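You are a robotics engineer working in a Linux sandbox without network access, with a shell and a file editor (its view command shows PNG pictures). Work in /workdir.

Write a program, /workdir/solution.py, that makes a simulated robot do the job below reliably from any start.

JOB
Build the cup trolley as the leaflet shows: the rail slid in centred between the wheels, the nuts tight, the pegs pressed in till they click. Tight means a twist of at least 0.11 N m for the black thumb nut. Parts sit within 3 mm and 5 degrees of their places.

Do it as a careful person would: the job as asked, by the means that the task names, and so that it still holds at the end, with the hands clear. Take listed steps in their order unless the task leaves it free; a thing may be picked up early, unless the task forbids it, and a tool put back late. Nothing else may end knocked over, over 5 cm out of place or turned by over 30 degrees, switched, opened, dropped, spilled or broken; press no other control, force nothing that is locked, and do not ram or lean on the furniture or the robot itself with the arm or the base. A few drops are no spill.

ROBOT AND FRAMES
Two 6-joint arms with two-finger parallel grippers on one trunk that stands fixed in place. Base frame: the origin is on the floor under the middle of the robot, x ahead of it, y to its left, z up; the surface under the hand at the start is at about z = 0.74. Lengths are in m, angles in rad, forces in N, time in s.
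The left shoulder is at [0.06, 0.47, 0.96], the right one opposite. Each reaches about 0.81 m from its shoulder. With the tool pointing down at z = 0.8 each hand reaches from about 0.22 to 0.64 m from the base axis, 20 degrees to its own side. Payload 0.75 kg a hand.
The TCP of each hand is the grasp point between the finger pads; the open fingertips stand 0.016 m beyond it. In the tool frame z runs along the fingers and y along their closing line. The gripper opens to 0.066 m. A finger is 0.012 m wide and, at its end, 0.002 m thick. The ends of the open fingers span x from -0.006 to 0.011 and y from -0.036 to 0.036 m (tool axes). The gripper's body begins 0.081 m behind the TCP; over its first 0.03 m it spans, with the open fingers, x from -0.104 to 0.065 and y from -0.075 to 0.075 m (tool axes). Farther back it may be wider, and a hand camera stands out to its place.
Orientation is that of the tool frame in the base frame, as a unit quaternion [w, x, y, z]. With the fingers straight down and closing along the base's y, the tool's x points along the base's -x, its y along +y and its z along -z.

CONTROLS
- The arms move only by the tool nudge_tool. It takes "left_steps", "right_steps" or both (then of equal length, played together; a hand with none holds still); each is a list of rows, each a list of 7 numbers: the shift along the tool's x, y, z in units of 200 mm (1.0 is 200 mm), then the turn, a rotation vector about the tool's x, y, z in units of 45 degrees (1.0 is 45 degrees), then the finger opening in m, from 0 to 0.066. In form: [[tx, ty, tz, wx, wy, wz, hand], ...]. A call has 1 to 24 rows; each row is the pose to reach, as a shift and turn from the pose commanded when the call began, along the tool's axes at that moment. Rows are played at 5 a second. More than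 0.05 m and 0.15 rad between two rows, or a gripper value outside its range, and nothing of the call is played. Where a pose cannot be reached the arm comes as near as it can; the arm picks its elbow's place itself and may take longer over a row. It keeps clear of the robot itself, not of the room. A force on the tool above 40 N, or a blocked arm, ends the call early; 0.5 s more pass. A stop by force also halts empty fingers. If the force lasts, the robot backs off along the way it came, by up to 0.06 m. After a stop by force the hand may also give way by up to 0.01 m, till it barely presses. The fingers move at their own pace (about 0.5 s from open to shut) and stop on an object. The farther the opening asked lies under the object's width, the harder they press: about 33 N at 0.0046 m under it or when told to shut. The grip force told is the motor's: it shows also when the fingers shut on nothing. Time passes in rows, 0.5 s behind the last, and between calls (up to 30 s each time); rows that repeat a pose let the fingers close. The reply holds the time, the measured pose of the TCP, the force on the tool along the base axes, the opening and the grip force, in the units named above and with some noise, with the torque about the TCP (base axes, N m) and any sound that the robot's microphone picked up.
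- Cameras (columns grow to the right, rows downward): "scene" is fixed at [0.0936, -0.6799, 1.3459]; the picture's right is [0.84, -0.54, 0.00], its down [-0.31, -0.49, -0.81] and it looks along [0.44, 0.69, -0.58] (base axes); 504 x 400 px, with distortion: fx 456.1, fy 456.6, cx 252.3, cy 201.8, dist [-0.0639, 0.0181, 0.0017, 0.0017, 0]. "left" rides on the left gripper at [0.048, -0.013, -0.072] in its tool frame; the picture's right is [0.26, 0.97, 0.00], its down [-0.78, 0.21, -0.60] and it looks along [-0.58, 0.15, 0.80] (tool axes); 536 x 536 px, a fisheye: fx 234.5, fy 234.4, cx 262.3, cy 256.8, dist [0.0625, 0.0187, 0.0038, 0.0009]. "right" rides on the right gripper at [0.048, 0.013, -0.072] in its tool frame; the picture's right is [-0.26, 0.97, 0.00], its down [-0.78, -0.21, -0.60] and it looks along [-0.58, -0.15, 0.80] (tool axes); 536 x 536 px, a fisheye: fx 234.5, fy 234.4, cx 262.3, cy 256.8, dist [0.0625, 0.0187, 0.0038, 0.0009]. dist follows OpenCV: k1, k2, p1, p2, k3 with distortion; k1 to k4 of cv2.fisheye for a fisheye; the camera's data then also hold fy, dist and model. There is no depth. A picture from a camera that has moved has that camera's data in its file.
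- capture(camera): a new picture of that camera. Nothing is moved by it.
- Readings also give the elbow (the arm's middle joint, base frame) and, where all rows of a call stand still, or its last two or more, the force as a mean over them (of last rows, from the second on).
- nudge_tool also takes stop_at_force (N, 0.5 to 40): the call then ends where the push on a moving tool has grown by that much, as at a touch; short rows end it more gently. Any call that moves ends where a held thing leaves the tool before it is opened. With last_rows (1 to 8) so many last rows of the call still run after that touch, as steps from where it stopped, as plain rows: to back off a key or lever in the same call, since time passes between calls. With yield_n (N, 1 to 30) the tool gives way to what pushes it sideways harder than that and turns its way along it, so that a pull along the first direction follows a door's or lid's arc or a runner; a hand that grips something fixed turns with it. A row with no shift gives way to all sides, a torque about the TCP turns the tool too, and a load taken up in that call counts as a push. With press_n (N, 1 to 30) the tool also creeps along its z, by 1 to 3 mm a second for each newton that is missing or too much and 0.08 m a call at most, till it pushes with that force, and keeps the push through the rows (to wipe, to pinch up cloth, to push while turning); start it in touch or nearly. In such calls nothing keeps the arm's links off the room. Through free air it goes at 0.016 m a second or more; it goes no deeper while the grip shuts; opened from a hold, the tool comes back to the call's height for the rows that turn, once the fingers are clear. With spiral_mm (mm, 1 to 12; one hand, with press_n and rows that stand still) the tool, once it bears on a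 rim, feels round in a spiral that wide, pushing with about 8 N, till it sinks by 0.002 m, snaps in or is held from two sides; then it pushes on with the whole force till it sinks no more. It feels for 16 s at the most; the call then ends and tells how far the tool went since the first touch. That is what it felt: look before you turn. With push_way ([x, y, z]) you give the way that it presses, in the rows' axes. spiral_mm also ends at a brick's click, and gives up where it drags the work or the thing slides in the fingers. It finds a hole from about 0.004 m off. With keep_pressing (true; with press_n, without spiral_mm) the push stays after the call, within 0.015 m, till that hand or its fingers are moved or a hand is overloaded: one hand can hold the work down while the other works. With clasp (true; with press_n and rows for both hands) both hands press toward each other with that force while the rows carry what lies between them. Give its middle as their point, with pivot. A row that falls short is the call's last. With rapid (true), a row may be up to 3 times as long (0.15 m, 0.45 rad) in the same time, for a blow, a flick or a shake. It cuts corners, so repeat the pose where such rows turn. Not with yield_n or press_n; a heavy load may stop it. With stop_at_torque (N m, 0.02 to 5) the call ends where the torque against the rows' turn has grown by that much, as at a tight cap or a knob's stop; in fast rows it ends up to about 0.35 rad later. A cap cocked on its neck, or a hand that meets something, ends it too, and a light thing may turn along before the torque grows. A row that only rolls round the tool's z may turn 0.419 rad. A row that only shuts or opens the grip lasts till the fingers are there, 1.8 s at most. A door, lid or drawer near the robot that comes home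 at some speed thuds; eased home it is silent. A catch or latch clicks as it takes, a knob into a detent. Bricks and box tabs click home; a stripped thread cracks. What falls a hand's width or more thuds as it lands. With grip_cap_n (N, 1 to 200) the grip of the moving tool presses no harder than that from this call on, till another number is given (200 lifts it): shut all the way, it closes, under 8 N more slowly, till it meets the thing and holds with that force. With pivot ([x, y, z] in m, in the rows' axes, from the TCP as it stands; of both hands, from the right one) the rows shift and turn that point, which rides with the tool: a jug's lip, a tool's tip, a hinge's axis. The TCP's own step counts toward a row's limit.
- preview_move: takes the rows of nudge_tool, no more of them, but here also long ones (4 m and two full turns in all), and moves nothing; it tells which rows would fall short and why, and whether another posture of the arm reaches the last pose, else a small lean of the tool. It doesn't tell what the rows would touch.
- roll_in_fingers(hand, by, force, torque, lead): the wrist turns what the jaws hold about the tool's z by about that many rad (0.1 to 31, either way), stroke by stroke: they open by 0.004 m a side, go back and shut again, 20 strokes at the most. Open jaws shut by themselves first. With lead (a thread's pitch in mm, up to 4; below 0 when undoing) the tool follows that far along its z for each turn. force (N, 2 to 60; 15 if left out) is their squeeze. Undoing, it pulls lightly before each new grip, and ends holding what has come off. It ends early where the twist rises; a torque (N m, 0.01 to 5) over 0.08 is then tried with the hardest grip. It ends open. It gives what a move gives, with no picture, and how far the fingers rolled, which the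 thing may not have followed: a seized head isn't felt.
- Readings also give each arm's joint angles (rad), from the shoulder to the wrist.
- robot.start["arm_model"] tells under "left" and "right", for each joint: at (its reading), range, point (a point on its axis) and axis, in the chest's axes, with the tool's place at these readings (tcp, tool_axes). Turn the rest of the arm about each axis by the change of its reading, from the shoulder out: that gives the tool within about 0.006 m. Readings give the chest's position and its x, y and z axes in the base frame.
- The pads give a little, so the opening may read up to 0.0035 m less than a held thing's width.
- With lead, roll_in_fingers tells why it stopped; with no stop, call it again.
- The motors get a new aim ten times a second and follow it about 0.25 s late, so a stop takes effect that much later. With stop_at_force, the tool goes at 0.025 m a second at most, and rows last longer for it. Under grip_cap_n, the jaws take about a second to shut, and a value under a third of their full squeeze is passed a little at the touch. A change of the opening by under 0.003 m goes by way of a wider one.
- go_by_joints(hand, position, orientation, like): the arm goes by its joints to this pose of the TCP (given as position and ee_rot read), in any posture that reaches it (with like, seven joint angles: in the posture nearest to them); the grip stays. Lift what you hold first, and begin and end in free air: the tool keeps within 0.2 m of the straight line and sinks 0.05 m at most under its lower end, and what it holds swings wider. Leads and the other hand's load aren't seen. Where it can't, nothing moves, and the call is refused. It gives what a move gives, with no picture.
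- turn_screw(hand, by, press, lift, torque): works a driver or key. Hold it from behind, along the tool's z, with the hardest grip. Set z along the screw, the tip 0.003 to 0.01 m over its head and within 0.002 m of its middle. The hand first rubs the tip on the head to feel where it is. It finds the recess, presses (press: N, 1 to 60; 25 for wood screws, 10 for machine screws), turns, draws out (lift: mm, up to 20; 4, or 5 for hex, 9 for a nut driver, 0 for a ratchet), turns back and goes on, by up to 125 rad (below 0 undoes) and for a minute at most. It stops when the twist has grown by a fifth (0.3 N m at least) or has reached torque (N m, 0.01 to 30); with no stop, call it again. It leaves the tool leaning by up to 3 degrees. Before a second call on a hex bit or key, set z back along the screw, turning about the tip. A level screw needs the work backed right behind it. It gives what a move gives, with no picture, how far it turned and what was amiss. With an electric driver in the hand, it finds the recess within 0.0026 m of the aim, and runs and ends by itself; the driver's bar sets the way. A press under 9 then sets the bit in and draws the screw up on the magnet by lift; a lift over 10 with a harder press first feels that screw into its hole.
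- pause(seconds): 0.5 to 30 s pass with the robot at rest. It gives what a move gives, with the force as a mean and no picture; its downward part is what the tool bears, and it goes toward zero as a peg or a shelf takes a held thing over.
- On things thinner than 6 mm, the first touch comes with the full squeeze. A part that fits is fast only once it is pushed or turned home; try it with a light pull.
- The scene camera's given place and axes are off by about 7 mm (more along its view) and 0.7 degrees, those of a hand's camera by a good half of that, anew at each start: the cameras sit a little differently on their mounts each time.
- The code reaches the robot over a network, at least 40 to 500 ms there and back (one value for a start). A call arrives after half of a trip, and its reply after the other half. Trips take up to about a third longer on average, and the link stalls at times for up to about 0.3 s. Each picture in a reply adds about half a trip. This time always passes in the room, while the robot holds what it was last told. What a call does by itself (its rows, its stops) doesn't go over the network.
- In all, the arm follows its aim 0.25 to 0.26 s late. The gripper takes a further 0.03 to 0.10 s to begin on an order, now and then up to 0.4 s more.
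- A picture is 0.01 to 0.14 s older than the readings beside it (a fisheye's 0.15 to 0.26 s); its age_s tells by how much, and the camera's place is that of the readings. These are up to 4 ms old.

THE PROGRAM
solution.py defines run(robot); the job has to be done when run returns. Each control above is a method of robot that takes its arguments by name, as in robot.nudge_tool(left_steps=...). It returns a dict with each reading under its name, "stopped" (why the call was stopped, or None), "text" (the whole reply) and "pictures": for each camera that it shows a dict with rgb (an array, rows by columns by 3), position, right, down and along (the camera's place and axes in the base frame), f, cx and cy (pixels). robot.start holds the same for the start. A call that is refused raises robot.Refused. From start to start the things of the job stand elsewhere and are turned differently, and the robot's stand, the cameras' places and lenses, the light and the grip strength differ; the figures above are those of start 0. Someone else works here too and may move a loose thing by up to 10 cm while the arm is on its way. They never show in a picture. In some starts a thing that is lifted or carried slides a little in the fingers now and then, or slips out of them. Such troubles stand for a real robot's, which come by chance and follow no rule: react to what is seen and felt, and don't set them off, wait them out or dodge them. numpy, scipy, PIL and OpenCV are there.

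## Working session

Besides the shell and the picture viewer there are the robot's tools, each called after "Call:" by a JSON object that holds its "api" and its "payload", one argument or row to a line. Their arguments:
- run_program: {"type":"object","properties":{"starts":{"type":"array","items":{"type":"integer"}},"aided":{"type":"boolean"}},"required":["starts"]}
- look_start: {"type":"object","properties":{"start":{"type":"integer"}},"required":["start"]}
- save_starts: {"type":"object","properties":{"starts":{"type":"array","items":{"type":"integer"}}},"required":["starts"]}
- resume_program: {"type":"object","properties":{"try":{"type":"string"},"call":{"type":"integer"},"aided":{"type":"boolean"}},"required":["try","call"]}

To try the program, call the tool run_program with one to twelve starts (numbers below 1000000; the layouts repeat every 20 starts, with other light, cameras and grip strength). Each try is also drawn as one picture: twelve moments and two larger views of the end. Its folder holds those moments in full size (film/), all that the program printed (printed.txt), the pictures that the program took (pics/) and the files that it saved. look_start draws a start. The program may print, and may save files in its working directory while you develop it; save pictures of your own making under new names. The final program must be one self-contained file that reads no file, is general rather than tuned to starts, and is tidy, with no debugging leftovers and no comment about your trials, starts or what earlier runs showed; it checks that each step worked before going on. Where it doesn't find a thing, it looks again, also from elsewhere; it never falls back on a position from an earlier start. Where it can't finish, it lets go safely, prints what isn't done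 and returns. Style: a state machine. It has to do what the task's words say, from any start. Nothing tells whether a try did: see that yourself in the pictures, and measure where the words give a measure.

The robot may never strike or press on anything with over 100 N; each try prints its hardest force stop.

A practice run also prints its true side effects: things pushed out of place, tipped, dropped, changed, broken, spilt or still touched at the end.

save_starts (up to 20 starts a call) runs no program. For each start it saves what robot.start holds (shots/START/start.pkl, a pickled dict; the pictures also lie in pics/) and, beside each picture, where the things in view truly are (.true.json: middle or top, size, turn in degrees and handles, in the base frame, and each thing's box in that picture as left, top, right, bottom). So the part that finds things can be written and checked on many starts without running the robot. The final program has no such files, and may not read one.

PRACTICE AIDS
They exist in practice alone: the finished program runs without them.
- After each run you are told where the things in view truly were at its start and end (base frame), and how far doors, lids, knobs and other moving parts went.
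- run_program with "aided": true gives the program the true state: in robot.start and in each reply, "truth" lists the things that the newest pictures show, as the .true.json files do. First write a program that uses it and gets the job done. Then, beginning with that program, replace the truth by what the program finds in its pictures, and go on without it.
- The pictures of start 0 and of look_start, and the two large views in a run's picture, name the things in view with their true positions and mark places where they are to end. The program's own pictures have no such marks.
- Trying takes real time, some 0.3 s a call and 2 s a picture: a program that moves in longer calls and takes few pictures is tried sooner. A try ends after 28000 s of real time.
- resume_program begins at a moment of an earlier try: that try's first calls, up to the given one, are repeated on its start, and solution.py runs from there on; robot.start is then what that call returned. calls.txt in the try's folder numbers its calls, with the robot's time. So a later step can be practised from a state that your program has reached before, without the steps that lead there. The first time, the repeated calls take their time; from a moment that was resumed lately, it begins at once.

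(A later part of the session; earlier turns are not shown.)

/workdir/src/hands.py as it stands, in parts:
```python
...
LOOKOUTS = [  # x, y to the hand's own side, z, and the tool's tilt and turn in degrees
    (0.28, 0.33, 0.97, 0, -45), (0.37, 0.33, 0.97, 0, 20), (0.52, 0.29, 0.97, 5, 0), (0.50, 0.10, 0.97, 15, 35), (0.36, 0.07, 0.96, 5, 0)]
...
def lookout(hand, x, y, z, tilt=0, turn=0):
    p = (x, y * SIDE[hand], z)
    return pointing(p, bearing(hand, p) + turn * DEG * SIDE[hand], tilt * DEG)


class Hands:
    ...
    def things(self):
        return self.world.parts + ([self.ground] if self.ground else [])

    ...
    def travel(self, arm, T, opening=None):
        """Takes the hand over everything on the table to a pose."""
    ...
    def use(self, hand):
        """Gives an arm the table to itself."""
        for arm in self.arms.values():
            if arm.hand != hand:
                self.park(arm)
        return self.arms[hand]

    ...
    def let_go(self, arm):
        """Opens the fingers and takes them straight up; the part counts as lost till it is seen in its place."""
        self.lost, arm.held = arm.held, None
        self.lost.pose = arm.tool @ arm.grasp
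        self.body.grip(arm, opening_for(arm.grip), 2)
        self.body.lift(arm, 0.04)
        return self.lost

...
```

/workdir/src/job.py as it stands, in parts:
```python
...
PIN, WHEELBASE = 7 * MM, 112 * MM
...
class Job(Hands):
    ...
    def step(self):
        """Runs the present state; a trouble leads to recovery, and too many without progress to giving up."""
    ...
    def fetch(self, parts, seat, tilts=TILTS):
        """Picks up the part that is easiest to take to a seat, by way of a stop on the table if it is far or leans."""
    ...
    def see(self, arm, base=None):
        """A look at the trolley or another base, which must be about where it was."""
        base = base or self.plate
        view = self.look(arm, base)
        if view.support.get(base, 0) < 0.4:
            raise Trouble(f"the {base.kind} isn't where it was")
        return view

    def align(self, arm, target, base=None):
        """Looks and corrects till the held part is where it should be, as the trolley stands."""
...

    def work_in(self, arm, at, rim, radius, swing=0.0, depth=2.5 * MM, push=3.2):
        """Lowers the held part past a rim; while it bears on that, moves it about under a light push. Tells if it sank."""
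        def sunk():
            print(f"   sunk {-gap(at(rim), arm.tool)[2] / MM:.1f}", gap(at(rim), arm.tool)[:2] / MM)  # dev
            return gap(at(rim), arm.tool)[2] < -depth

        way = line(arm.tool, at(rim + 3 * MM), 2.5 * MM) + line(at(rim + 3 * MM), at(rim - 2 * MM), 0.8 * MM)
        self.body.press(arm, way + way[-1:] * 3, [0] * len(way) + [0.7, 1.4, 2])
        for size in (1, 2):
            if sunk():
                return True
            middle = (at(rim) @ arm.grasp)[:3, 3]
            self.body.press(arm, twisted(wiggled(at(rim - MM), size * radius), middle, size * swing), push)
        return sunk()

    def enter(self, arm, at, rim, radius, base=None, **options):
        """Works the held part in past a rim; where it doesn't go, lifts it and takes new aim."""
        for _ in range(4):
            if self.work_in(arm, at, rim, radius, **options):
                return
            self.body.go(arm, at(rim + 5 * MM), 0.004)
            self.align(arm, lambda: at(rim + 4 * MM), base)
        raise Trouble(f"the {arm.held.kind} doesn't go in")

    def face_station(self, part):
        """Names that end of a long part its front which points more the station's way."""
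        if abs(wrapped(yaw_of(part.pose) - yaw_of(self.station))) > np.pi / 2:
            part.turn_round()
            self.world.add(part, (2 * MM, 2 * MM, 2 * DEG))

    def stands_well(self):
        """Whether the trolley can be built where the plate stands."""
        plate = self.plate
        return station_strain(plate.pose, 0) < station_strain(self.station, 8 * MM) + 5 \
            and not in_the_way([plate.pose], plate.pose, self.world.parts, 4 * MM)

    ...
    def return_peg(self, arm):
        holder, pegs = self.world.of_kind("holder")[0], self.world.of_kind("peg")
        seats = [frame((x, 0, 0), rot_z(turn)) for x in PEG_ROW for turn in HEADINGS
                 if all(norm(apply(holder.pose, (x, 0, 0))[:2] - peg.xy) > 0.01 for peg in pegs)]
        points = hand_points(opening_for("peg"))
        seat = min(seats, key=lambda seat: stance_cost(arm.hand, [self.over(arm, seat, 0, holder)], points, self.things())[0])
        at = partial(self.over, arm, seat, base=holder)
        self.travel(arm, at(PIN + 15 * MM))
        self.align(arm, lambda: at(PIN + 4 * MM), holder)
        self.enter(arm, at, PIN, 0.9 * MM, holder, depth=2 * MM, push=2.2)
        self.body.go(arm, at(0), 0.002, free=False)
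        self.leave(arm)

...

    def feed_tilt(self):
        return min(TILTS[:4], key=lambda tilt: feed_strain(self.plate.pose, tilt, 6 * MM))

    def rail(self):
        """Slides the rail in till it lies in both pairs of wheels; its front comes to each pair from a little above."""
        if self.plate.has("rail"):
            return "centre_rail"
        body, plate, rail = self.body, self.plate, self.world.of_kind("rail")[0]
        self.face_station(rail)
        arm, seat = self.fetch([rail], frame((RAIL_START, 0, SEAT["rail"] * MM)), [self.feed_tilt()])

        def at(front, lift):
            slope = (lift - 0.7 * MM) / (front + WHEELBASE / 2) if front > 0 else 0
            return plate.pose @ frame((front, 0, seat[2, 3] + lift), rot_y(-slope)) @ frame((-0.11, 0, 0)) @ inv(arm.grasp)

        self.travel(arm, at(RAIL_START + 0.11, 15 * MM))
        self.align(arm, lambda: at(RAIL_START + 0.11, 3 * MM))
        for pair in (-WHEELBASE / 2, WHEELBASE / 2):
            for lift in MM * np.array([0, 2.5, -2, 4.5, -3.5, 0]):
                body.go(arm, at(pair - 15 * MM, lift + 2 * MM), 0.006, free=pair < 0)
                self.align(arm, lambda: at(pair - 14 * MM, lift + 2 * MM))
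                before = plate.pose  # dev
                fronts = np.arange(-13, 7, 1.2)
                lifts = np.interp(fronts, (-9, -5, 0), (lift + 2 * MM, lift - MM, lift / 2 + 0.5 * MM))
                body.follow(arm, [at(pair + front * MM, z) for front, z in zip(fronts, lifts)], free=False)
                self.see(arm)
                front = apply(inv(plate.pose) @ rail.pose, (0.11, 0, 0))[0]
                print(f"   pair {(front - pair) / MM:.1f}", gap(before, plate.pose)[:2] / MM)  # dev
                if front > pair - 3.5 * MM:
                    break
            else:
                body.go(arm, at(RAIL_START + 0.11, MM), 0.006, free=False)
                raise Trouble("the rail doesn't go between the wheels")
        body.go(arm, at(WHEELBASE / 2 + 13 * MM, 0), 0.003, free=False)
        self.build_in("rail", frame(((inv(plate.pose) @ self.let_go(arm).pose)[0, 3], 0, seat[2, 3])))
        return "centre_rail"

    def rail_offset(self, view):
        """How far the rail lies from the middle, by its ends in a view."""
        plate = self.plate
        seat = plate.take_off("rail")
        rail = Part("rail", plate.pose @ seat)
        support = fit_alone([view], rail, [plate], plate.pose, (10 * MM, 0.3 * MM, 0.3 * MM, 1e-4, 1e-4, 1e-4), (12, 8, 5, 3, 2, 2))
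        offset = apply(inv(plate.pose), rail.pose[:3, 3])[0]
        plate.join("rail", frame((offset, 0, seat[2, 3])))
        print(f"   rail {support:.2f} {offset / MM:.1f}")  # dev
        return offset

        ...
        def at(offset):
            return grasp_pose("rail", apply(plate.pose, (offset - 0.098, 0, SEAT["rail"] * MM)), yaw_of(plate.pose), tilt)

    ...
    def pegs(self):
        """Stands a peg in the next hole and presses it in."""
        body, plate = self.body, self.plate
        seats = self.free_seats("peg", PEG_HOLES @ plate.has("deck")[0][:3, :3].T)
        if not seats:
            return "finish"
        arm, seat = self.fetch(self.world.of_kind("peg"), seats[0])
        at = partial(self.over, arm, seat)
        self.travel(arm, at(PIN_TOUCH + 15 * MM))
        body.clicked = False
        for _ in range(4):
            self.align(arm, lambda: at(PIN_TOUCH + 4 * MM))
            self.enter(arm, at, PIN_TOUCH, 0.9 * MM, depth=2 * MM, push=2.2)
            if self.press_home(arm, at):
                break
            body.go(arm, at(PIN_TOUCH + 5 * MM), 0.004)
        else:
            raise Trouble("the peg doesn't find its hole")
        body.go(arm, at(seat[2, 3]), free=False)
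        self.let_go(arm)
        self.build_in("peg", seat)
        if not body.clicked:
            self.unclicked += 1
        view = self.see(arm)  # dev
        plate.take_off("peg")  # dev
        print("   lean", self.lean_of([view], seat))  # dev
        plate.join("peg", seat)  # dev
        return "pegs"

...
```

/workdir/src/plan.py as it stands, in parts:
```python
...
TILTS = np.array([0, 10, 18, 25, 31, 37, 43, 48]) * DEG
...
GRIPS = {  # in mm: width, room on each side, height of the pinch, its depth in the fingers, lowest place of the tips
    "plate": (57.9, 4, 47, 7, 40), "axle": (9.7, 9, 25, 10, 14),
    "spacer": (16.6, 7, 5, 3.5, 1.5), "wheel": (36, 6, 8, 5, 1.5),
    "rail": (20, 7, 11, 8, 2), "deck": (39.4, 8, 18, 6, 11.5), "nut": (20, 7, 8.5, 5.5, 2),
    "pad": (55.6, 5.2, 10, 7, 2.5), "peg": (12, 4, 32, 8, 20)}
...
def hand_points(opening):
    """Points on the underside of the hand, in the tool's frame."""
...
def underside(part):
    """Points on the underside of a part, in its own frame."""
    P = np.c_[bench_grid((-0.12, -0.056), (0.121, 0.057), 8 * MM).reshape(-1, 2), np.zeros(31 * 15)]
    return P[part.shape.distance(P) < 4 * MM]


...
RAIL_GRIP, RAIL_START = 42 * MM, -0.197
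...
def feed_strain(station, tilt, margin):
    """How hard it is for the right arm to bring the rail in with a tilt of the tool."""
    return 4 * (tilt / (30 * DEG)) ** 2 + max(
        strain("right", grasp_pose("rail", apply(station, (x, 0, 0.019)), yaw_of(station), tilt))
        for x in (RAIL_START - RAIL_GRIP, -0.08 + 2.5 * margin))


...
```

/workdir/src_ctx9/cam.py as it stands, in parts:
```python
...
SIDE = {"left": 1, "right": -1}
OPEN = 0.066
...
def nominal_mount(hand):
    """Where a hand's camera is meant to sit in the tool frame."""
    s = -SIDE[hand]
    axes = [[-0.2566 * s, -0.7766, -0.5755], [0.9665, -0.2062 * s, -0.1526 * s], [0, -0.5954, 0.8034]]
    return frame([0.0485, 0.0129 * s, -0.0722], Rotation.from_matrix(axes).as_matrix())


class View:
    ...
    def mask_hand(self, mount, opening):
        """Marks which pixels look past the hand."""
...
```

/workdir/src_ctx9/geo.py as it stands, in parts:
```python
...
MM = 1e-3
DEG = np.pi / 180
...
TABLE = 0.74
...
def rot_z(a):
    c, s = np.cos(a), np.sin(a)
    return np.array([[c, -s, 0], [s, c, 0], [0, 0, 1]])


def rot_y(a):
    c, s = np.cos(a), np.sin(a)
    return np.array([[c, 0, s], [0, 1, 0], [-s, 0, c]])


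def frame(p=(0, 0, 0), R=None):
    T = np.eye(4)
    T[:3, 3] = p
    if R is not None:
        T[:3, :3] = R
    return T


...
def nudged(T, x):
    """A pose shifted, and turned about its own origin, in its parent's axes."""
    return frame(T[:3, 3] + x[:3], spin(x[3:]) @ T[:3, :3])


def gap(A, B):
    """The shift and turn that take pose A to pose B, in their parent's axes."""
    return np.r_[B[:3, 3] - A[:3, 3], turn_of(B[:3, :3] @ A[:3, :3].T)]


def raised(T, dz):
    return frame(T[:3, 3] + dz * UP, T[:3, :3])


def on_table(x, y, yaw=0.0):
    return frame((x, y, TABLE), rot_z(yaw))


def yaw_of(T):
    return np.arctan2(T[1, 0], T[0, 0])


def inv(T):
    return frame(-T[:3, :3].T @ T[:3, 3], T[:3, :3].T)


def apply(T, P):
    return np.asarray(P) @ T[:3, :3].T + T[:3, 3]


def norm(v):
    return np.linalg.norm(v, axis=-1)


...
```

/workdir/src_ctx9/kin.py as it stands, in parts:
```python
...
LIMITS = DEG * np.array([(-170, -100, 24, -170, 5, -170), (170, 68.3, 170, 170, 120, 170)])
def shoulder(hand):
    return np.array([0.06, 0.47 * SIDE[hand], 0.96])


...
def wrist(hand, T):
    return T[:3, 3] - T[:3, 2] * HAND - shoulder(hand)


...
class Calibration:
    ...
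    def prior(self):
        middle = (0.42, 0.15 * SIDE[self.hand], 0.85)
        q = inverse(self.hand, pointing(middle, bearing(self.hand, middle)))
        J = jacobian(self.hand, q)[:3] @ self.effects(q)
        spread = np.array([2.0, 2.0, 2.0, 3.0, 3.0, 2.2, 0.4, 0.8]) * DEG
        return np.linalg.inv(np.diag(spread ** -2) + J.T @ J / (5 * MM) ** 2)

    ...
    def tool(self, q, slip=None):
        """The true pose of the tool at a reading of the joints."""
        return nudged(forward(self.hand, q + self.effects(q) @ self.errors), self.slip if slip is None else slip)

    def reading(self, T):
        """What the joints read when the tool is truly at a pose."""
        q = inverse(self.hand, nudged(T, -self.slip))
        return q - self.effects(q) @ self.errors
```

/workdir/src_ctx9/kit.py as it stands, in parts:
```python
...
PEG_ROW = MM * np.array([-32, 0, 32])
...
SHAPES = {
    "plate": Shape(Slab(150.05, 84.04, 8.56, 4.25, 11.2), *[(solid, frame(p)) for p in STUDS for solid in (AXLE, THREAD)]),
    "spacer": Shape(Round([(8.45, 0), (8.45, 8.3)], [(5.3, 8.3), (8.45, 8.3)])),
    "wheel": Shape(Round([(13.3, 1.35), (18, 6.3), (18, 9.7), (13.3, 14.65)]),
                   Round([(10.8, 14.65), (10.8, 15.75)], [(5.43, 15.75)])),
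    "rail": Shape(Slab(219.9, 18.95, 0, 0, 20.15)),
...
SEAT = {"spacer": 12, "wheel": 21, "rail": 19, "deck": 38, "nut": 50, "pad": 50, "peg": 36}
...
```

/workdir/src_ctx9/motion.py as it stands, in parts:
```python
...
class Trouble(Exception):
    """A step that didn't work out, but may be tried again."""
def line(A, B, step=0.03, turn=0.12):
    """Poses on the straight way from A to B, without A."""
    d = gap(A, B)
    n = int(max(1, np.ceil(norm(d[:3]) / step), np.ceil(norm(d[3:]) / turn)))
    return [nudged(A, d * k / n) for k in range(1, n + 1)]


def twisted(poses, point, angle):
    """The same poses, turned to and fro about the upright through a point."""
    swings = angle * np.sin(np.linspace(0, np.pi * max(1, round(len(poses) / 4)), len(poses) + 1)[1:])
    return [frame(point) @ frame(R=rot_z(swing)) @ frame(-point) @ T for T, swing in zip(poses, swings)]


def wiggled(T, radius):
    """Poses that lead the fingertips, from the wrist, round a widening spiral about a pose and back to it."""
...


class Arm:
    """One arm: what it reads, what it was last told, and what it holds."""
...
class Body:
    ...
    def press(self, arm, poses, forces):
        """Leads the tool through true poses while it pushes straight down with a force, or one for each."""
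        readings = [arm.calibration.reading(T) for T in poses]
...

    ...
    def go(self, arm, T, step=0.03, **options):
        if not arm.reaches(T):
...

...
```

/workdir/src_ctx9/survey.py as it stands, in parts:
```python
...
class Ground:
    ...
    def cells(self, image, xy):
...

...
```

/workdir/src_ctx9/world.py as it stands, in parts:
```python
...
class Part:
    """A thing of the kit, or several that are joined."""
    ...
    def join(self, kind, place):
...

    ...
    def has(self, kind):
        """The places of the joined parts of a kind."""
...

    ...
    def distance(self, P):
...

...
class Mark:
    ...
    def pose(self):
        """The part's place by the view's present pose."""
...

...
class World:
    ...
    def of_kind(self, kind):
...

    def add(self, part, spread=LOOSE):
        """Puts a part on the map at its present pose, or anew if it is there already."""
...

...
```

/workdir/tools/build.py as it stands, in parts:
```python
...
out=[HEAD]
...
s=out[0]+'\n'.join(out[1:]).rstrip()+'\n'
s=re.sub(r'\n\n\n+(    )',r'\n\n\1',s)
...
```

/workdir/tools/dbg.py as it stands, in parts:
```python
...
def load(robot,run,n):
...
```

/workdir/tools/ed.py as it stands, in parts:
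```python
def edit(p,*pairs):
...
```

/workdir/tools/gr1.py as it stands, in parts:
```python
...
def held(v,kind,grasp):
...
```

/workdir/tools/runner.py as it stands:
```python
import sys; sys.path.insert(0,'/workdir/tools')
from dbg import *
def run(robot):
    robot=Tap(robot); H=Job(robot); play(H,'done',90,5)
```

```bash
cd /workdir; export PYTHONPATH=$PYTHONPATH:/workdir/tools; cat > /tmp/e1.py <<'EOF'
from ed import edit
edit('src/job.py',
(('''    def work_in(self, arm, at, rim, radius, swing=0.0, depth=2.5 * MM, push=3.2):''','''    def enter('''),
'''    def work_in(self, arm, at, rim, radius, swing=0.0, push=3.2, test=2.0):
        """Lowers the held part past a rim; while it bears on that, moves it about under a light push. Tells if it sank."""
        def sunk():
            print(f"   sunk {-gap(at(rim), arm.tool)[2] / MM:.1f}", gap(at(rim), arm.tool)[:2] / MM)  # dev
            return gap(at(rim), arm.tool)[2] < -2.5 * MM

        way = line(arm.tool, at(rim + 3 * MM), 2.5 * MM) + line(at(rim + 3 * MM), at(rim - 2 * MM), 0.8 * MM)
        self.body.press(arm, way + way[-1:] * 3, np.r_[np.zeros(len(way)), np.linspace(test / 3, test, 3)])
        for size in (1, 2):
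            if sunk():
                return True
            way = twisted(wiggled(at(rim - MM), size * radius), (at(rim) @ arm.grasp)[:3, 3], size * swing)
            self.body.press(arm, way + [at(rim - 2 * MM)], [push] * len(way) + [max(push, test)])
        return sunk()

'''),
('''holder, depth=2 * MM, push=2.2)''','''holder, push=2.2, test=4.5)'''),
('''0.9 * MM, depth=2 * MM, push=2.2)''','''0.9 * MM, push=2.2, test=4.5)'''))
EOF
cat tools/ed.py; python3 /tmp/e1.py; grep -n -A16 "def work_in" src/job.py; python3 - <<'EOF'
from dbg import *
import json
W,G=pickle.load(open('/workdir/maps/13.pkl','rb'))
H=W.of_kind('holder')[0]; print('holder',H.xy*1e3,yaw_of(H.pose)/DEG,[p.xy*1e3 for p in W.of_kind('peg')])
for n in (274,277,280,284,288,292,300):
    j=json.load(open(f'/workdir/runs/032_start93/pics/{n}_right.json'))
    C=frame(j['position'],np.array([j['right'],j['down'],j['along']]).T); T=C@inv(nominal_mount('right'))
    P=apply(T,hand_points(0.02))
    print(n,T[:3,3]*1e3,'tilt',round(np.arccos(-T[2,2])/DEG),'yaw',round(yaw_of(T)/DEG+180),[round(p.distance(P).min()*1e3) for p in W.of_kind('peg')], norm(wrist('right',T)))
EOF
awk '$1>=256 && $1<=284' runs/032_start93/calls.txt | tr '\n' ';'
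```

```text
def edit(p,*pairs):
    p='/workdir/'+p; s=open(p).read()
    for a,b in pairs:
        if isinstance(a,tuple):
            i=s.index(a[0]); j=s.index(a[1],i) if a[1] else len(s); s=s[:i]+b+s[j:]
        else:
            assert s.count(a)==1,(p,a,s.count(a)); s=s.replace(a,b)
    open(p,'w').write(s)
96:    def work_in(self, arm, at, rim, radius, swing=0.0, push=3.2, test=2.0):
97-        """Lowers the held part past a rim; while it bears on that, moves it about under a light push. Tells if it sank."""
98-        def sunk():
99-            print(f"   sunk {-gap(at(rim), arm.tool)[2] / MM:.1f}", gap(at(rim), arm.tool)[:2] / MM)  # dev
100-            return gap(at(rim), arm.tool)[2] < -2.5 * MM
101-
102-        way = line(arm.tool, at(rim + 3 * MM), 2.5 * MM) + line(at(rim + 3 * MM), at(rim - 2 * MM), 0.8 * MM)
103-        self.body.press(arm, way + way[-1:] * 3, np.r_[np.zeros(len(way)), np.linspace(test / 3, test, 3)])
104-        for size in (1, 2):
105-            if sunk():
106-                return True
107-            way = twisted(wiggled(at(rim - MM), size * radius), (at(rim) @ arm.grasp)[:3, 3], size * swing)
108-            self.body.press(arm, way + [at(rim - 2 * MM)], [push] * len(way) + [max(push, test)])
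109-        return sunk()
110-
111-    def enter(self, arm, at, rim, radius, base=None, **options):
112-        """Works the held part in past a rim; where it doesn't go, lifts it and takes new aim."""
holder [363.7 -25. ] 116.74467712463488 [array([363.7, -25. ]), array([349.3,   3.5]), array([378.1, -53.6])]
274 [461.9  59.6 827.5] tilt 26 yaw 57 [56, 56, 56] 0.5798557199096893
277 [ 358.  -333.2  800. ] tilt 1 yaw 98 [195, 225, 165] 0.32752423436580286
280 [ 358.  -333.7  759. ] tilt 1 yaw 98 [195, 226, 165] 0.3249974064311937
284 [ 508.3 -113.5  793.5] tilt 1 yaw 117 [71, 71, 71] 0.5704150880886572
288 [ 503.4 -101.3  779.8] tilt 1 yaw 117 [58, 58, 58] 0.5743762566164089
292 [495.8 -80.1 777. ] tilt 1 yaw 117 [54, 54, 54] 0.58185539717884
300 [ 357.6 -230.9  798.8] tilt 1 yaw 118 [79, 105, 79] 0.37989194694321204
256 581.7 s nudge_tool;257 583.9 s nudge_tool;258 584.0 s capture;259 587.4 s nudge_tool;260 587.6 s capture;261 591.3 s nudge_tool;262 591.5 s capture;263 594.5 s nudge_tool;264 594.7 s capture;265 597.6 s nudge_tool;266 597.8 s capture;267 601.4 s nudge_tool;268 601.5 s capture;269 605.5 s nudge_tool;270 609.4 s nudge_tool;271 609.6 s capture;272 613.6 s nudge_tool;273 613.7 s capture;274 616.7 s nudge_tool;275 616.9 s capture;276 619.8 s nudge_tool;277 620.0 s capture;278 623.8 s nudge_tool;279 623.9 s capture;280 647.7 s nudge_tool;281 651.9 s nudge_tool;282 652.1 s capture;283 655.9 s nudge_tool;284 656.1 s capture;
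```

```bash
cd /workdir; grep -H -i -E "left the tool|slipped out|isn't properly" runs/0[12]*/log.txt runs/03*/log.txt | cut -c1-170; echo; for r in runs/0[123]*; do [ -f $r/log.txt ] && echo -n "$(basename $r | sed s/_start/:/)=$(grep -c '^ take' $r/log.txt) "; done; echo; cat runs/0[123]*/log.txt | grep -c '^ take'
```

```text
runs/024_start22/log.txt:   nut 0.85 [-0.1 -0.1  1.4] [-1.6  0.3 -2.7] STOPPED 735 stopped in row 5 (left hand): the held thing left the tool; the commanded pose is now t
runs/024_start24/log.txt:spacers: the spacer isn't properly in the fingers
runs/024_start24/log.txt:spacers: the spacer isn't properly in the fingers
runs/024_start25/log.txt:STOPPED 392 stopped in row 13 (left hand): the held thing left the tool; the commanded pose is now the measured one
runs/031_start63/log.txt:STOPPED 276 stopped in row 7 (left hand): the held thing left the tool; the commanded pose is now the measured one
runs/031_start63/log.txt:deck: the deck slipped out of the fingers

024:20=5 024:21=6 024:22=20 024:23=6 024:24=8 024:25=14 025:26=15 025:27=24 025:28=8 025:29=8 025:40=21 025:41=23 025:43=14 025:44=24 026:42=3 026:45=4 026:46=4 026:47=2 027:30=24 027:31=22 027:32=22 027:33=0 027:34=7 027:35=24 027:36=19 027:37=24 030:53=0 030:54=4 030:57=15 030:58=15 030:59=5 030:60=16 030:62=11 031:63=23 031:64=22 031:68=13 031:69=22 031:73=11 031:74=23 031:75=25 031:77=24 031:78=20 031:79=22 
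622
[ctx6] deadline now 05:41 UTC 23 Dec
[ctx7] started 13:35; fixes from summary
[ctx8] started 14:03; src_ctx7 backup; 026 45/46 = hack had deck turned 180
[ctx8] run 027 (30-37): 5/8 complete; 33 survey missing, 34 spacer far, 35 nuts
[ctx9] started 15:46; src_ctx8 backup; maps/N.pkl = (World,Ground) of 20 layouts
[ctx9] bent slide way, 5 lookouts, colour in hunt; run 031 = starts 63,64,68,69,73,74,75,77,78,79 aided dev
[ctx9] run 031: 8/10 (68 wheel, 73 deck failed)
```

```bash
cd /workdir; cat src/kin.py src/cam.py
```

```text
from det import *


# ---------------------------------------------------------------- arm geometry

UPPER_ARM, FOREARM, HAND = np.array([0.05955, 0, 0.3]), 0.3, 0.1998
DOWN = np.diag([-1.0, 1.0, -1.0])
LIMITS = DEG * np.array([(-170, -100, 24, -170, 5, -170), (170, 68.3, 170, 170, 120, 170)])


def shoulder(hand):
    return np.array([0.06, 0.47 * SIDE[hand], 0.96])


def forward(hand, q):
    """The tool's pose for waist, shoulder, elbow, forearm roll, wrist pitch and twist."""
    waist = rot_z(q[0])
    fore = waist @ rot_y(q[1] + q[2])
    R = fore @ rot_z(q[3]) @ rot_y(q[4]) @ rot_z(q[5])
    return frame(shoulder(hand) + waist @ rot_y(q[1]) @ UPPER_ARM + fore[:, 2] * FOREARM + R[:, 2] * HAND, R)


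def wrist(hand, T):
    return T[:3, 3] - T[:3, 2] * HAND - shoulder(hand)


def inverse(hand, T):
    """The joint angles for a pose of the tool, or for the nearest one that the arm reaches."""
    w, upper, lean = wrist(hand, T), norm(UPPER_ARM), np.arctan2(UPPER_ARM[0], UPPER_ARM[2])
    bend = np.arccos(np.clip((w @ w - upper ** 2 - FOREARM ** 2) / (2 * upper * FOREARM), -1, 1))
    lift = np.arctan2(norm(w[:2]), w[2]) - np.arctan2(FOREARM * np.sin(bend), upper + FOREARM * np.cos(bend))
    waist = np.arctan2(w[1], w[0])
    M = (rot_z(waist) @ rot_y(lift + bend)).T @ T[:3, :3]
    return np.array([waist, lift - lean, bend + lean, np.arctan2(M[1, 2], M[0, 2]),
                     np.arccos(np.clip(M[2, 2], -1, 1)), np.arctan2(M[2, 1], -M[2, 0])])


def jacobian(hand, q):
    T = forward(hand, q)
    return np.array([gap(T, forward(hand, q + d)) for d in 1e-6 * np.eye(6)]).T / 1e-6


def pointing(p, heading, tilt=0.0):
    """A pose with the fingers down, or tilted from there toward a heading."""
    return frame(p, rot_z(heading) @ rot_y(-tilt) @ DOWN)


def bearing(hand, p):
    d = np.asarray(p)[:2] - shoulder(hand)[:2]
    return np.arctan2(d[1], d[0])


class Calibration:
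    """How an arm's true joints and camera differ from what it reads."""

    def __init__(self, hand):
        self.hand, self.mount = hand, nominal_mount(hand)
        self.errors, self.slip = np.zeros(8), np.zeros(6)

    def prior(self):
        middle = (0.42, 0.15 * SIDE[self.hand], 0.85)
        q = inverse(self.hand, pointing(middle, bearing(self.hand, middle)))
        J = jacobian(self.hand, q)[:3] @ self.effects(q)
        spread = np.array([2.0, 2.0, 2.0, 3.0, 3.0, 2.2, 0.4, 0.8]) * DEG
        return np.linalg.inv(np.diag(spread ** -2) + J.T @ J / (5 * MM) ** 2)

    def effects(self, q):
        """Joint changes per error: six offsets, and the sag of shoulder and elbow under their load."""
        fore = np.sin(q[1] + q[2])
        sag = np.zeros((6, 2))
        sag[1, 0], sag[2, 1] = np.sin(q[1] + 0.2) + 0.6 * fore - 1.2, fore - 1
        return np.c_[np.eye(6), sag]

    def tool(self, q, slip=None):
        """The true pose of the tool at a reading of the joints."""
        return nudged(forward(self.hand, q + self.effects(q) @ self.errors), self.slip if slip is None else slip)

    def reading(self, T):
        """What the joints read when the tool is truly at a pose."""
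        q = inverse(self.hand, nudged(T, -self.slip))
        return q - self.effects(q) @ self.errors
from kit import *


# ---------------------------------------------------------------- pictures

SIDE = {"left": 1, "right": -1}
OPEN = 0.066

FINGER_EDGES = MM * np.array([
    [[-0.60, -0.07, 15.64], [-25.41, 6.70, -53.14]], [[9.10, 0.09, 15.52], [-0.60, -0.07, 15.64]],
    [[9.12, 2.57, 14.94], [18.41, 22.00, -31.09]], [[2.95, 1.86, -1.55], [-16.00, 6.98, -54.48]],
    [[2.94, 2.08, -3.18], [11.09, 6.18, -44.78]], [[-18.08, 7.64, -59.06], [-18.10, 7.64, -70.94]]])
FINGER_HULLS = [
    MM * np.array([[-0.6, 0, 15.6], [9.1, 0, 15.6], [9.1, 2.6, 15], [-0.6, 2.6, 15], [20, 25, -38.5],
                   [20, 4.7, -38.5], [-25.4, 6.7, -53], [-25.4, 9, -53], [-23, 7.5, -59], [20, 25, -59]]),
    MM * np.array([[x, y, z] for y in (5.5, 25) for x, z in (
        (20, -38.5), (24.5, -41), (27.5, -45.5), (27.5, -52), (20.5, -71), (-18, -71))])]
SLIDE_HULL = MM * np.array([[x, y, z] for x in (-40, 21) for y in (-60, 60) for z in (-71, -85)])


def both_fingers(P, opening):
    return [(P + [0, opening / 2, 0]) * [1, s, 1] for s in (-1, 1)]


def nominal_mount(hand):
    """Where a hand's camera is meant to sit in the tool frame."""
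    s = -SIDE[hand]
    axes = [[-0.2566 * s, -0.7766, -0.5755], [0.9665, -0.2062 * s, -0.1526 * s], [0, -0.5954, 0.8034]]
    return frame([0.0485, 0.0129 * s, -0.0722], Rotation.from_matrix(axes).as_matrix())


class View:
    """A hand camera's picture, with its fisheye lens and its pose."""

    def __init__(self, picture):
        self.rgb = np.asarray(picture["rgb"])[..., :3].astype(np.float32)
        self.focal = np.array([picture["f"], picture.get("fy", picture["f"])])
        self.centre = np.array([picture["cx"], picture["cy"]])
        self.dist = np.array(picture["dist"], float)
        axes = np.array([picture["right"], picture["down"], picture["along"]]).T
        self.pose = frame(picture["position"], Rotation.from_matrix(axes).as_matrix())
        smooth = cv2.GaussianBlur(self.rgb, (0, 0), 0.6)
        self.slope = [cv2.Scharr(smooth, cv2.CV_32F, *d) / 32 for d in ((1, 0), (0, 1))]
        self.clear = np.ones(self.rgb.shape[:2], np.uint8)

    def lens(self, C):
        """Pixels of points given in the camera's frame."""
        k, r = self.dist, np.maximum(np.hypot(C[..., 0], C[..., 1]), 1e-12)
        a = np.arctan2(r, C[..., 2])
        b = np.minimum(a * a, 2.5)
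        scale = a * (1 + b * (k[0] + b * (k[1] + b * (k[2] + b * k[3])))) / r
        return C[..., :2] * scale[..., None] * self.focal + self.centre

    def pixels(self, P):
        return self.lens(apply(inv(self.pose), P))

    def project(self, seen, P, T):
        """Pixels and normals of edge points, whose frame the camera sees at a given pose."""
        px = self.lens(apply(seen, P))
        along = unit(self.lens(apply(seen, P + 1e-4 * T)) - px)
        return px, np.c_[-along[:, 1], along[:, 0]]

    def pull(self, P, normal):
        """How far pixels move along their normals when points move along the base axes."""
        px = self.pixels(P)
        return np.stack([np.sum((self.pixels(P + d) - px) * normal, 1) for d in 1e-5 * np.eye(3)], 1) / 1e-5

    @staticmethod
    def sample(image, px):
        shape, flat = np.shape(px)[:-1], np.asarray(px, np.float32).reshape(-1, 2)
        padded = np.r_[flat, np.zeros((256 - len(flat) % 256, 2), np.float32)]
        out = cv2.remap(image, padded.reshape(-1, 256, 2), None, cv2.INTER_LINEAR)
        return out.reshape((-1,) + image.shape[2:])[:len(flat)].reshape(shape + image.shape[2:])

    def shows(self, px):
        return self.sample(self.clear, px) > 0

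    def contrast(self, px, normal):
        """How fast the colour changes across an edge."""
        g = self.sample(self.slope[0], px) * normal[..., :1] + self.sample(self.slope[1], px) * normal[..., 1:]
        return np.sqrt(np.mean(g * g, -1))

    def edge_offsets(self, px, normal, reach):
        """How far along its normal each point finds an edge, and how strong that is."""
        s = np.arange(-reach - 0.5, reach + 0.51, 0.5)
        c = self.contrast(px[:, None] + s[:, None] * normal[:, None], normal[:, None])
        peak = (c[:, 1:-1] >= c[:, :-2]) & (c[:, 1:-1] >= c[:, 2:])
        k = 1 + np.argmax(peak * c[:, 1:-1] * np.exp(-(s[1:-1] / reach) ** 2), 1)
        a, b, d = (c[np.arange(len(c)), k + i] for i in (-1, 0, 1))
        return s[k] + np.clip(0.25 * (a - d) / np.minimum(a - 2 * b + d, -1e-6), -0.5, 0.5), b * peak.any(1)

    def mask_hand(self, mount, opening):
        """Marks which pixels look past the hand."""
        clear = np.zeros(self.rgb.shape[:2], np.uint8)
        cv2.circle(clear, tuple(int(c) for c in self.centre), 293, 1, -1)
        for hull in [h for piece in FINGER_HULLS for h in both_fingers(piece, opening)] + [SLIDE_HULL]:
            C = apply(inv(mount), hull)
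            C[:, 2] = np.maximum(C[:, 2], MM)
            C = unit(C[cv2.convexHull((C[:, :2] / C[:, 2:]).astype(np.float32), returnPoints=False)[:, 0]])
            rim = np.vstack([segment(p, q, 40)[0] for p, q in zip(C, np.roll(C, -1, 0))])
            cv2.fillPoly(clear, [np.round(self.lens(rim)).astype(np.int32)], 0)
        self.clear = cv2.erode(clear, cv2.getStructuringElement(cv2.MORPH_ELLIPSE, (7, 7)), borderValue=0)

    def unmask(self, p, radius):
        """Marks a ball that stands before the fingers as seen."""
        size = self.focal[0] * radius / norm(p - self.pose[:3, 3])
        cv2.circle(self.clear, tuple(int(round(c)) for c in self.pixels(p)), int(size) + 3, 1, -1)

    def strike_out(self, px):
        """Takes the edges at some pixels out of the picture."""
        keep = np.ones(self.clear.shape, np.float32)
        for p in np.round(px).astype(int).tolist():
            cv2.circle(keep, p, 2, 0, -1)
        self.slope = [slope * keep[..., None] for slope in self.slope]


def fit_mount(views, nominal):
    """The camera's true place on the hand, from the outlines of the open fingers."""
    lines = [segment(p + 0.05 * (q - p), q - 0.15 * (q - p), 6 + int(norm(q - p) / (3 * MM)))
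             for edges in both_fingers(FINGER_EDGES, OPEN) for p, q in edges]
    P, T = (np.vstack([line[k] for line in lines]) for k in (0, 1))

    def project(x):
        return views[0].project(inv(nominal @ moved(x)), P, T)

    side = np.arange(-7.5, 7.6, 0.75)
    shifts = MM * np.stack(np.meshgrid(side, side, np.arange(-18, 18.1, 1.5)), -1).reshape(-1, 3)
    px, normal = views[0].lens(apply(inv(nominal), P) - shifts[:, None]), project(np.zeros(6))[1]
    x = np.r_[shifts[np.argmax(sum(np.sqrt(view.contrast(px, normal)).sum(1) for view in views))], 0, 0, 0]
    prior = np.diag(1 / np.array([2 * MM, 2 * MM, 4.7 * MM] + [0.25 * DEG] * 3) ** 2)
    for reach in (6, 5, 4, 3, 2, 2, 2):
        px, normal = project(x)
        J = np.array([np.sum((project(x + d)[0] - px) * normal, 1) for d in 1e-5 * np.eye(6)]).T / 1e-5
        H, b = prior.copy(), -prior @ x
        for view in views:
            offset, strength = view.edge_offsets(px, normal, reach)
            w = 3 * np.minimum(strength / 8, 1) ** 2 / (1 + (4 * offset / reach) ** 2) / len(views)
            H, b = H + J.T @ (w[:, None] * J), b + J.T @ (w * offset)
        x = x + np.linalg.solve(H, b)
    return nominal @ moved(x)
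```

```bash
cd /workdir; export PYTHONPATH=$PYTHONPATH:/workdir/tools; cat > /tmp/e1.py <<'EOF'
from ed import edit
edit('src/job.py',
(('''    def feed_tilt(self):''','''    def rail_offset('''),
'''    def feed_tilt(self):
        return min(TILTS[:4], key=lambda tilt: [feed_strain(self.plate.pose, tilt, margin) for margin in (6 * MM, 0)])

    def rail(self):
        """Slides the rail in till it lies in both pairs of wheels; draws it out again if that fails."""
        if self.plate.has("rail"):
            return "centre_rail"
        if not self.stands_well():
            return "survey"
        body, plate, rail = self.body, self.plate, self.world.of_kind("rail")[0]
        self.face_station(rail)
        arm, seat = self.fetch([rail], frame((RAIL_START, 0, SEAT["rail"] * MM)), [self.feed_tilt()])

        def at(front, lift):
            slope = (lift - 0.7 * MM) / (front + WHEELBASE / 2) if front > 0 else 0
            return plate.pose @ frame((front, 0, seat[2, 3] + lift), rot_y(-slope)) @ frame((-0.11, 0, 0)) @ inv(arm.grasp)

        self.travel(arm, at(RAIL_START + 0.11, 15 * MM))
        self.align(arm, lambda: at(RAIL_START + 0.11, 3 * MM))
        try:
            for pair in (-WHEELBASE / 2, WHEELBASE / 2):
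                self.pass_wheels(arm, at, pair)
            body.go(arm, at(WHEELBASE / 2 + 13 * MM, 0), 0.003, free=False)
        except Trouble:
            body.go(arm, at(RAIL_START + 0.11, MM), 0.006, free=False)
            raise
        self.build_in("rail", frame(((inv(plate.pose) @ self.let_go(arm).pose)[0, 3], 0, seat[2, 3])))
        return "centre_rail"

    def pass_wheels(self, arm, at, pair):
        """Brings the rail's front to a pair of wheels from a little above, at other heights if need be, and between them."""
        for lift in MM * np.array([0, 2.5, -2, 4.5, -3.5, 0]):
            self.body.go(arm, at(pair - 15 * MM, lift + 2 * MM), 0.006, free=pair < 0)
            self.align(arm, lambda: at(pair - 14 * MM, lift + 2 * MM))
            before = self.plate.pose  # dev
            fronts = np.arange(-13, 7, 1.2)
            lifts = np.interp(fronts, (-9, -5, 0), (lift + 2 * MM, lift - MM, lift / 2 + 0.5 * MM))
            self.body.follow(arm, [at(pair + front * MM, z) for front, z in zip(fronts, lifts)], free=False)
            self.see(arm)
            front = apply(inv(self.plate.pose) @ arm.held.pose, (0.11, 0, 0))[0]
            print(f"   pair {(front - pair) / MM:.1f}", gap(before, self.plate.pose)[:2] / MM)  # dev
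            if front > pair - 3.5 * MM:
                return
        raise Trouble("the rail doesn't go between the wheels")

'''))
EOF
python3 /tmp/e1.py; sed -n '/def slip_on/,/def feed_tilt/p' src/job.py; cat > tools/mock.py <<'EOF'
"""kinematic mock: perfect perception, random disturbances; flushes out planning dead ends. usage: mock.py seed0 seed1"""
import sys; sys.path.insert(0,'/workdir/src')
import pickle, time, io, collections, json, contextlib
import job as J, hands as Hm, motion as M
from job import *
np.set_printoptions(linewidth=200,suppress=True,precision=1)
pic=json.load(open('/workdir/start0/pics/000_left.json')); pic['rgb']=np.zeros((536,536,3),np.uint8)
class FBody(Body):
    def __init__(s,H):
        s.H=H; s.world=H.world; s.clicked=False; s.arms={}
        for h in SIDE:
            a=Arm.__new__(Arm); a.hand=h; a.calibration=H.world.arms[h]; a.q=a.calibration.reading(lookout(h,0.28,0.42,0.98)); a.aim=a.q.copy()
            a.exact=True; a.opening=a.width=OPEN; a.held=a.grip=a.grasp=None; a.twist=0; s.arms[h]=a
    def retrack(s,arm): pass
    def follow(s,arm,poses,rest=2,free=True,**o):
        H=s.H; w=max(arm.opening,arm.width) if not arm.held else arm.width
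        if not arm.held and arm.opening>0: arm.width=arm.opening
        pts=hand_points(w); worst={}; short=0; sat=0
        for T in poses:
            arm.q=np.clip(arm.calibration.reading(T),*LIMITS); A=arm.tool; short=max(short,norm(gap(A,T)[:3]))
            if arm.held and arm.held.kind=='deck' and A[2,3]>TABLE+0.045: sat=max(sat,norm(A[:2,3]-shoulder(arm.hand)[:2]))
            for name,P in (('hand',apply(A,pts)),('held',apply(A@arm.grasp,underside(arm.held)) if arm.held else None)):
                if P is None: continue
                for t in H.things():
                    if isinstance(t,Part) and (norm(t.xy-A[:2,3])>0.3 or name=='held' and (t is H.plate or t.kind=='holder' and arm.held.kind=='peg')): continue
                    d=t.distance(P).min(); k=(name,getattr(t,'kind','ground'))
                    if d<worst.get(k,9): worst[k]=d
                worst[(name,'table')]=min(worst.get((name,'table'),9),P[:,2].min()-TABLE+(name=='held')*0.002)
        arm.aim=arm.q.copy()
        fn=[f.function for f in __import__('inspect').stack(0)[1:5]]
        for k,d in worst.items():
            if d<-0.5*MM and not (k==('hand','plate') and H.state in('nuts','tighten','centre_rail')and d>-3*MM): H.note(f'HIT {k} {d/MM:.0f} {arm.hand} {fn}')
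        if short>3*MM: H.note(f'SHORT {short/MM:.0f} {arm.hand} {fn}')
        if sat>0.605: H.note(f'HEAVY {sat:.3f}')
        return True
    def press(s,arm,poses,forces):
        s.follow(arm,poses[:-1]+[raised(poses[-1],-1.5*MM)]); s.clicked=True; return True
    def roll(s,arm,angle,**o): arm.q[5]=arm.aim[5]=angle; arm.twist=1
    def grip(s,arm,opening,rows=1): arm.opening=opening; arm.width=opening or (GRIPS[s.H.next_grip][0]-1)*MM
class V(View): pass
class Mock(Job):
    def __init__(s,seed):
        s.rng=rng=np.random.default_rng(seed); W,G=pickle.load(open(f'/workdir/maps/{seed%20}.pkl','rb')); s.G=G
        if not W.of_kind('holder'):
            h=W.add(Part('holder',on_table(0.292,0.175,100*DEG)))
            for x in PEG_ROW: W.add(Part('peg',h.pose@frame((x,0,0))))
        for p in W.parts: p.shape=SHAPES[p.kind]; p.joined=[]
        for a in W.arms.values(): a.errors=rng.multivariate_normal(np.zeros(8),a.prior())*0.7; a.slip=np.zeros(6)
        s.world=W; s.body=FBody(s); s.arms=s.body.arms; s.ground=None; s.lost=None; s.misses=[]
        s.state,s.steps='survey',0; s.plate=s.station=s.way=None; s.history=[]; s.troubles=[]; s.loose_nut=None; s.turned=0; s.unclicked=0
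        s.notes=[]; s.takes=0; s.moved=set(rng.integers(1,22,2)); s.next_grip='nut'; s.log=[]
    def note(s,t):
        t=f'{s.state}: {t}'
        if t not in s.notes: s.notes.append(t)
    def look_round(s,aside):
        for hand,order in (('right',1),('left',-1)):
            arm=s.use(hand)
            for place in LOOKOUTS[::order]: s.travel(arm,lookout(hand,*np.add(place,aside)),OPEN)
        return []
    def look(s,arm,*loose):
        v=V(pic); v.hand=arm.hand; v.support=collections.defaultdict(float,{p:0.9 for p in loose}); v.pose=arm.tool@arm.calibration.mount; v.mask_hand(arm.calibration.mount,arm.width)
        if arm.held: arm.held.pose=arm.tool@arm.grasp
        return v
    def take_hold(s,part,move):
        s.takes+=1; s.next_grip=move.grip
        if s.takes in s.moved and move.hand and not part.joined:
            group=[part] if part.kind!='peg' else s.world.of_kind('holder')+s.world.of_kind('peg'); p=group[0]; others=[o for o in s.world.parts if o not in group]
            for _ in range(60):
                d=np.r_[rot_z(s.rng.uniform(0,7))[:2,0]*s.rng.uniform(0.04,0.1),0,0,0,0]; T=nudged(p.pose,d); P=apply(T,underside(p))
                if min(o.distance(P).min() for o in others)>0.012 and s.G.cells(s.G.inside,P[:,:2]).min()>0.01 and P[:,0].min()>0.24:
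                    for g in group: g.pose=nudged(g.pose,d)
                    s.log.append(f'moved {p.kind} {p.xy*1e3}'); raise Trouble('MOVED')
        arm=super().take_hold(part,move); T=arm.tool
        s.log.append(f'take {part.kind} {part.xy*1e3} {arm.hand[0]} {move.grip} c{move.cost:.0f} t{np.arccos(min(1,-T[2,2]))/DEG:.0f}'); return arm
    def jolt(s,xy,yaw): s.plate.pose=nudged(s.plate.pose,np.r_[s.rng.normal(0,xy*MM,2),0,0,0,s.rng.normal(0,yaw*DEG)])
    def slide(s,plate,move,way): super().slide(plate,move,way); s.jolt(2,12 if move.grip=='axle' else 3); s.log.append(f'slid {plate.xy*1e3} {yaw_of(plate.pose)/DEG:.0f} st {s.station[:2,3]*1e3} {yaw_of(s.station)/DEG:.0f}')
    def build_in(s,kind,seat): super().build_in(kind,seat); s.jolt(0.7,0.8)
    def find_on(s,view,kind,seat,most): return 0.9,np.zeros(3)
    def right_way_round(s,view,seat): return seat@frame(R=rot_z(np.pi*s.rng.integers(2)))
    def rail_offset(s,view): return s.plate.has('rail')[0][0,3]
    def centre_rail(s): s.next_grip='rail'; return super().centre_rail()
    def tighten(s):
        s.next_grip='nut'; r=super().tighten(); s.jolt(0.7,2); return r
    def lean_of(s,*a): return 0
def one(seed):
    H=Mock(seed); J.survey=lambda world,views,wanted,trolley,misses:H.G; t=time.process_time(); out=io.StringIO()
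    with contextlib.redirect_stdout(out):
        while H.state!='done':
            n=len(out.getvalue()); st=H.state; H.step()
            for l in out.getvalue()[n:].splitlines():
                if l.startswith(st+':') or l.startswith(('not done','Traceback','  File')): H.log.append(l); 'MOVED' in l or H.notes.append(l)
    print(seed,'OK' if 'trolley is built' in out.getvalue() else 'FAIL',f'takes {H.takes} steps {H.steps} cpu {time.process_time()-t:.0f}',flush=True)
    for n in H.notes[:14]: print('    ',n,flush=True)
    open(f'/workdir/mock/{seed}.txt','w').write('\n'.join(H.log)+'\n'); return H
if __name__=='__main__':
    for seed in range(int(sys.argv[1]),int(sys.argv[2])): one(seed)
EOF
mkdir -p mock; export OMP_NUM_THREADS=1 OPENBLAS_NUM_THREADS=1; (time python3 tools/mock.py 13 14) 2>&1 | tail -30 & (python3 tools/mock.py 8 9 2>&1 | tail -30); wait; cat mock/13.txt
```

```text
    def slip_on(self, kind):
        """Puts a spacer or a wheel on the next axle; tells whether there was one."""
        seats = self.free_seats(kind, STUDS)
        if not seats:
            return False
        arm, seat = self.fetch(self.world.of_kind(kind), seats[0])
        at = partial(self.over, arm, seat)
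        self.travel(arm, at(STUD_TIP + 12 * MM))
        self.align(arm, lambda: at(STUD_TIP + 5 * MM))
        self.enter(arm, at, STUD_TIP, 1.3 * MM, push=2.2)
        self.enter(arm, at, SHOULDER, 1.1 * MM, swing=6 * DEG)
        self.body.go(arm, at(seat[2, 3] + 2 * MM), 0.004, free=False)
        print("   down", gap(at(seat[2, 3]), arm.tool)[:3] / MM)  # dev
        self.let_go(arm)
        support, off = self.find_on(self.see(arm), kind, seat, 8 * MM)
        print(f"   seat {support:.2f}", off / MM)  # dev
        if support < 0.55 or off[2] > 3 * MM:
            raise Trouble(f"the {kind} isn't on its seat")
        self.build_in(kind, seat)
        return True

    def feed_tilt(self):
13 OK takes 27 steps 42 cpu 50

real	0m51.227s
user	0m50.166s
sys	0m0.605s
8 OK takes 26 steps 44 cpu 60
     deck: HEAVY 0.605
take nut [356.6 114. ] l nut c0 t0
take nut [439.7  56.9] l nut c0 t0
take plate [ 481.  -123.1] r plate c8 t31
slid [406.4 103.4] 109 st [410. 100.] 110
take spacer [ 407.3 -239. ] r spacer c11 t31
take spacer [ 280.5 -190.7] r spacer c0 t0
take spacer [ 320. -100.] l spacer c5 t18
take spacer [ 413.3 -314.6] r spacer c5 t18
take spacer [ 342.9 -452. ] r spacer c9 t25
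take wheel [ 595.6 -185.6] r wheel c7 t31
take wheel [ 482.7 -406.3] r wheel c0 t0
moved wheel [ 313.6 -167. ]
wheels: MOVED
take wheel [ 313.6 -167. ] l wheel c8 t31
take wheel [ 506.  -322.4] r wheel c2 t18
take wheel [ 529.2 -263.2] r wheel c5 t25
take rail [ 352.9 -300.5] r rail c6 t25
take deck [565.8 158.5] l deck c1 t10
take nut [300.  60.] l nut c2 t0
take nut [300. -40.] l nut c2 t0
moved nut [326.  -59.5]
nuts: MOVED
take nut [326.  -59.5] r nut c1 t10
take nut [300.  60.] l nut c2 t0
take nut [544.4  -7.3] r nut c5 t25
take nut [300.  60.] l nut c2 t0
take pad [334.2 242.3] l pad c2 t0
take peg [349.3   3.5] l peg c2 t0
take peg [363.7 -25. ] l peg c3 t10
take peg [378.1 -53.6] l peg c4 t18
```

```bash
cd /workdir; export PYTHONPATH=$PYTHONPATH:/workdir/tools OMP_NUM_THREADS=1 OPENBLAS_NUM_THREADS=1; cp tools/runner.py solution.py; mkdir -p /tmp/mk; nohup nice -n 19 python3 tools/mock.py 0 80 > mock/log0.txt 2>&1 &
sleep 5; ps aux | grep mock.py | head -2
```

```text
agent    25607  0.0  0.0   4320  2636 ?        S    18:52   0:00 grep mock.py
```

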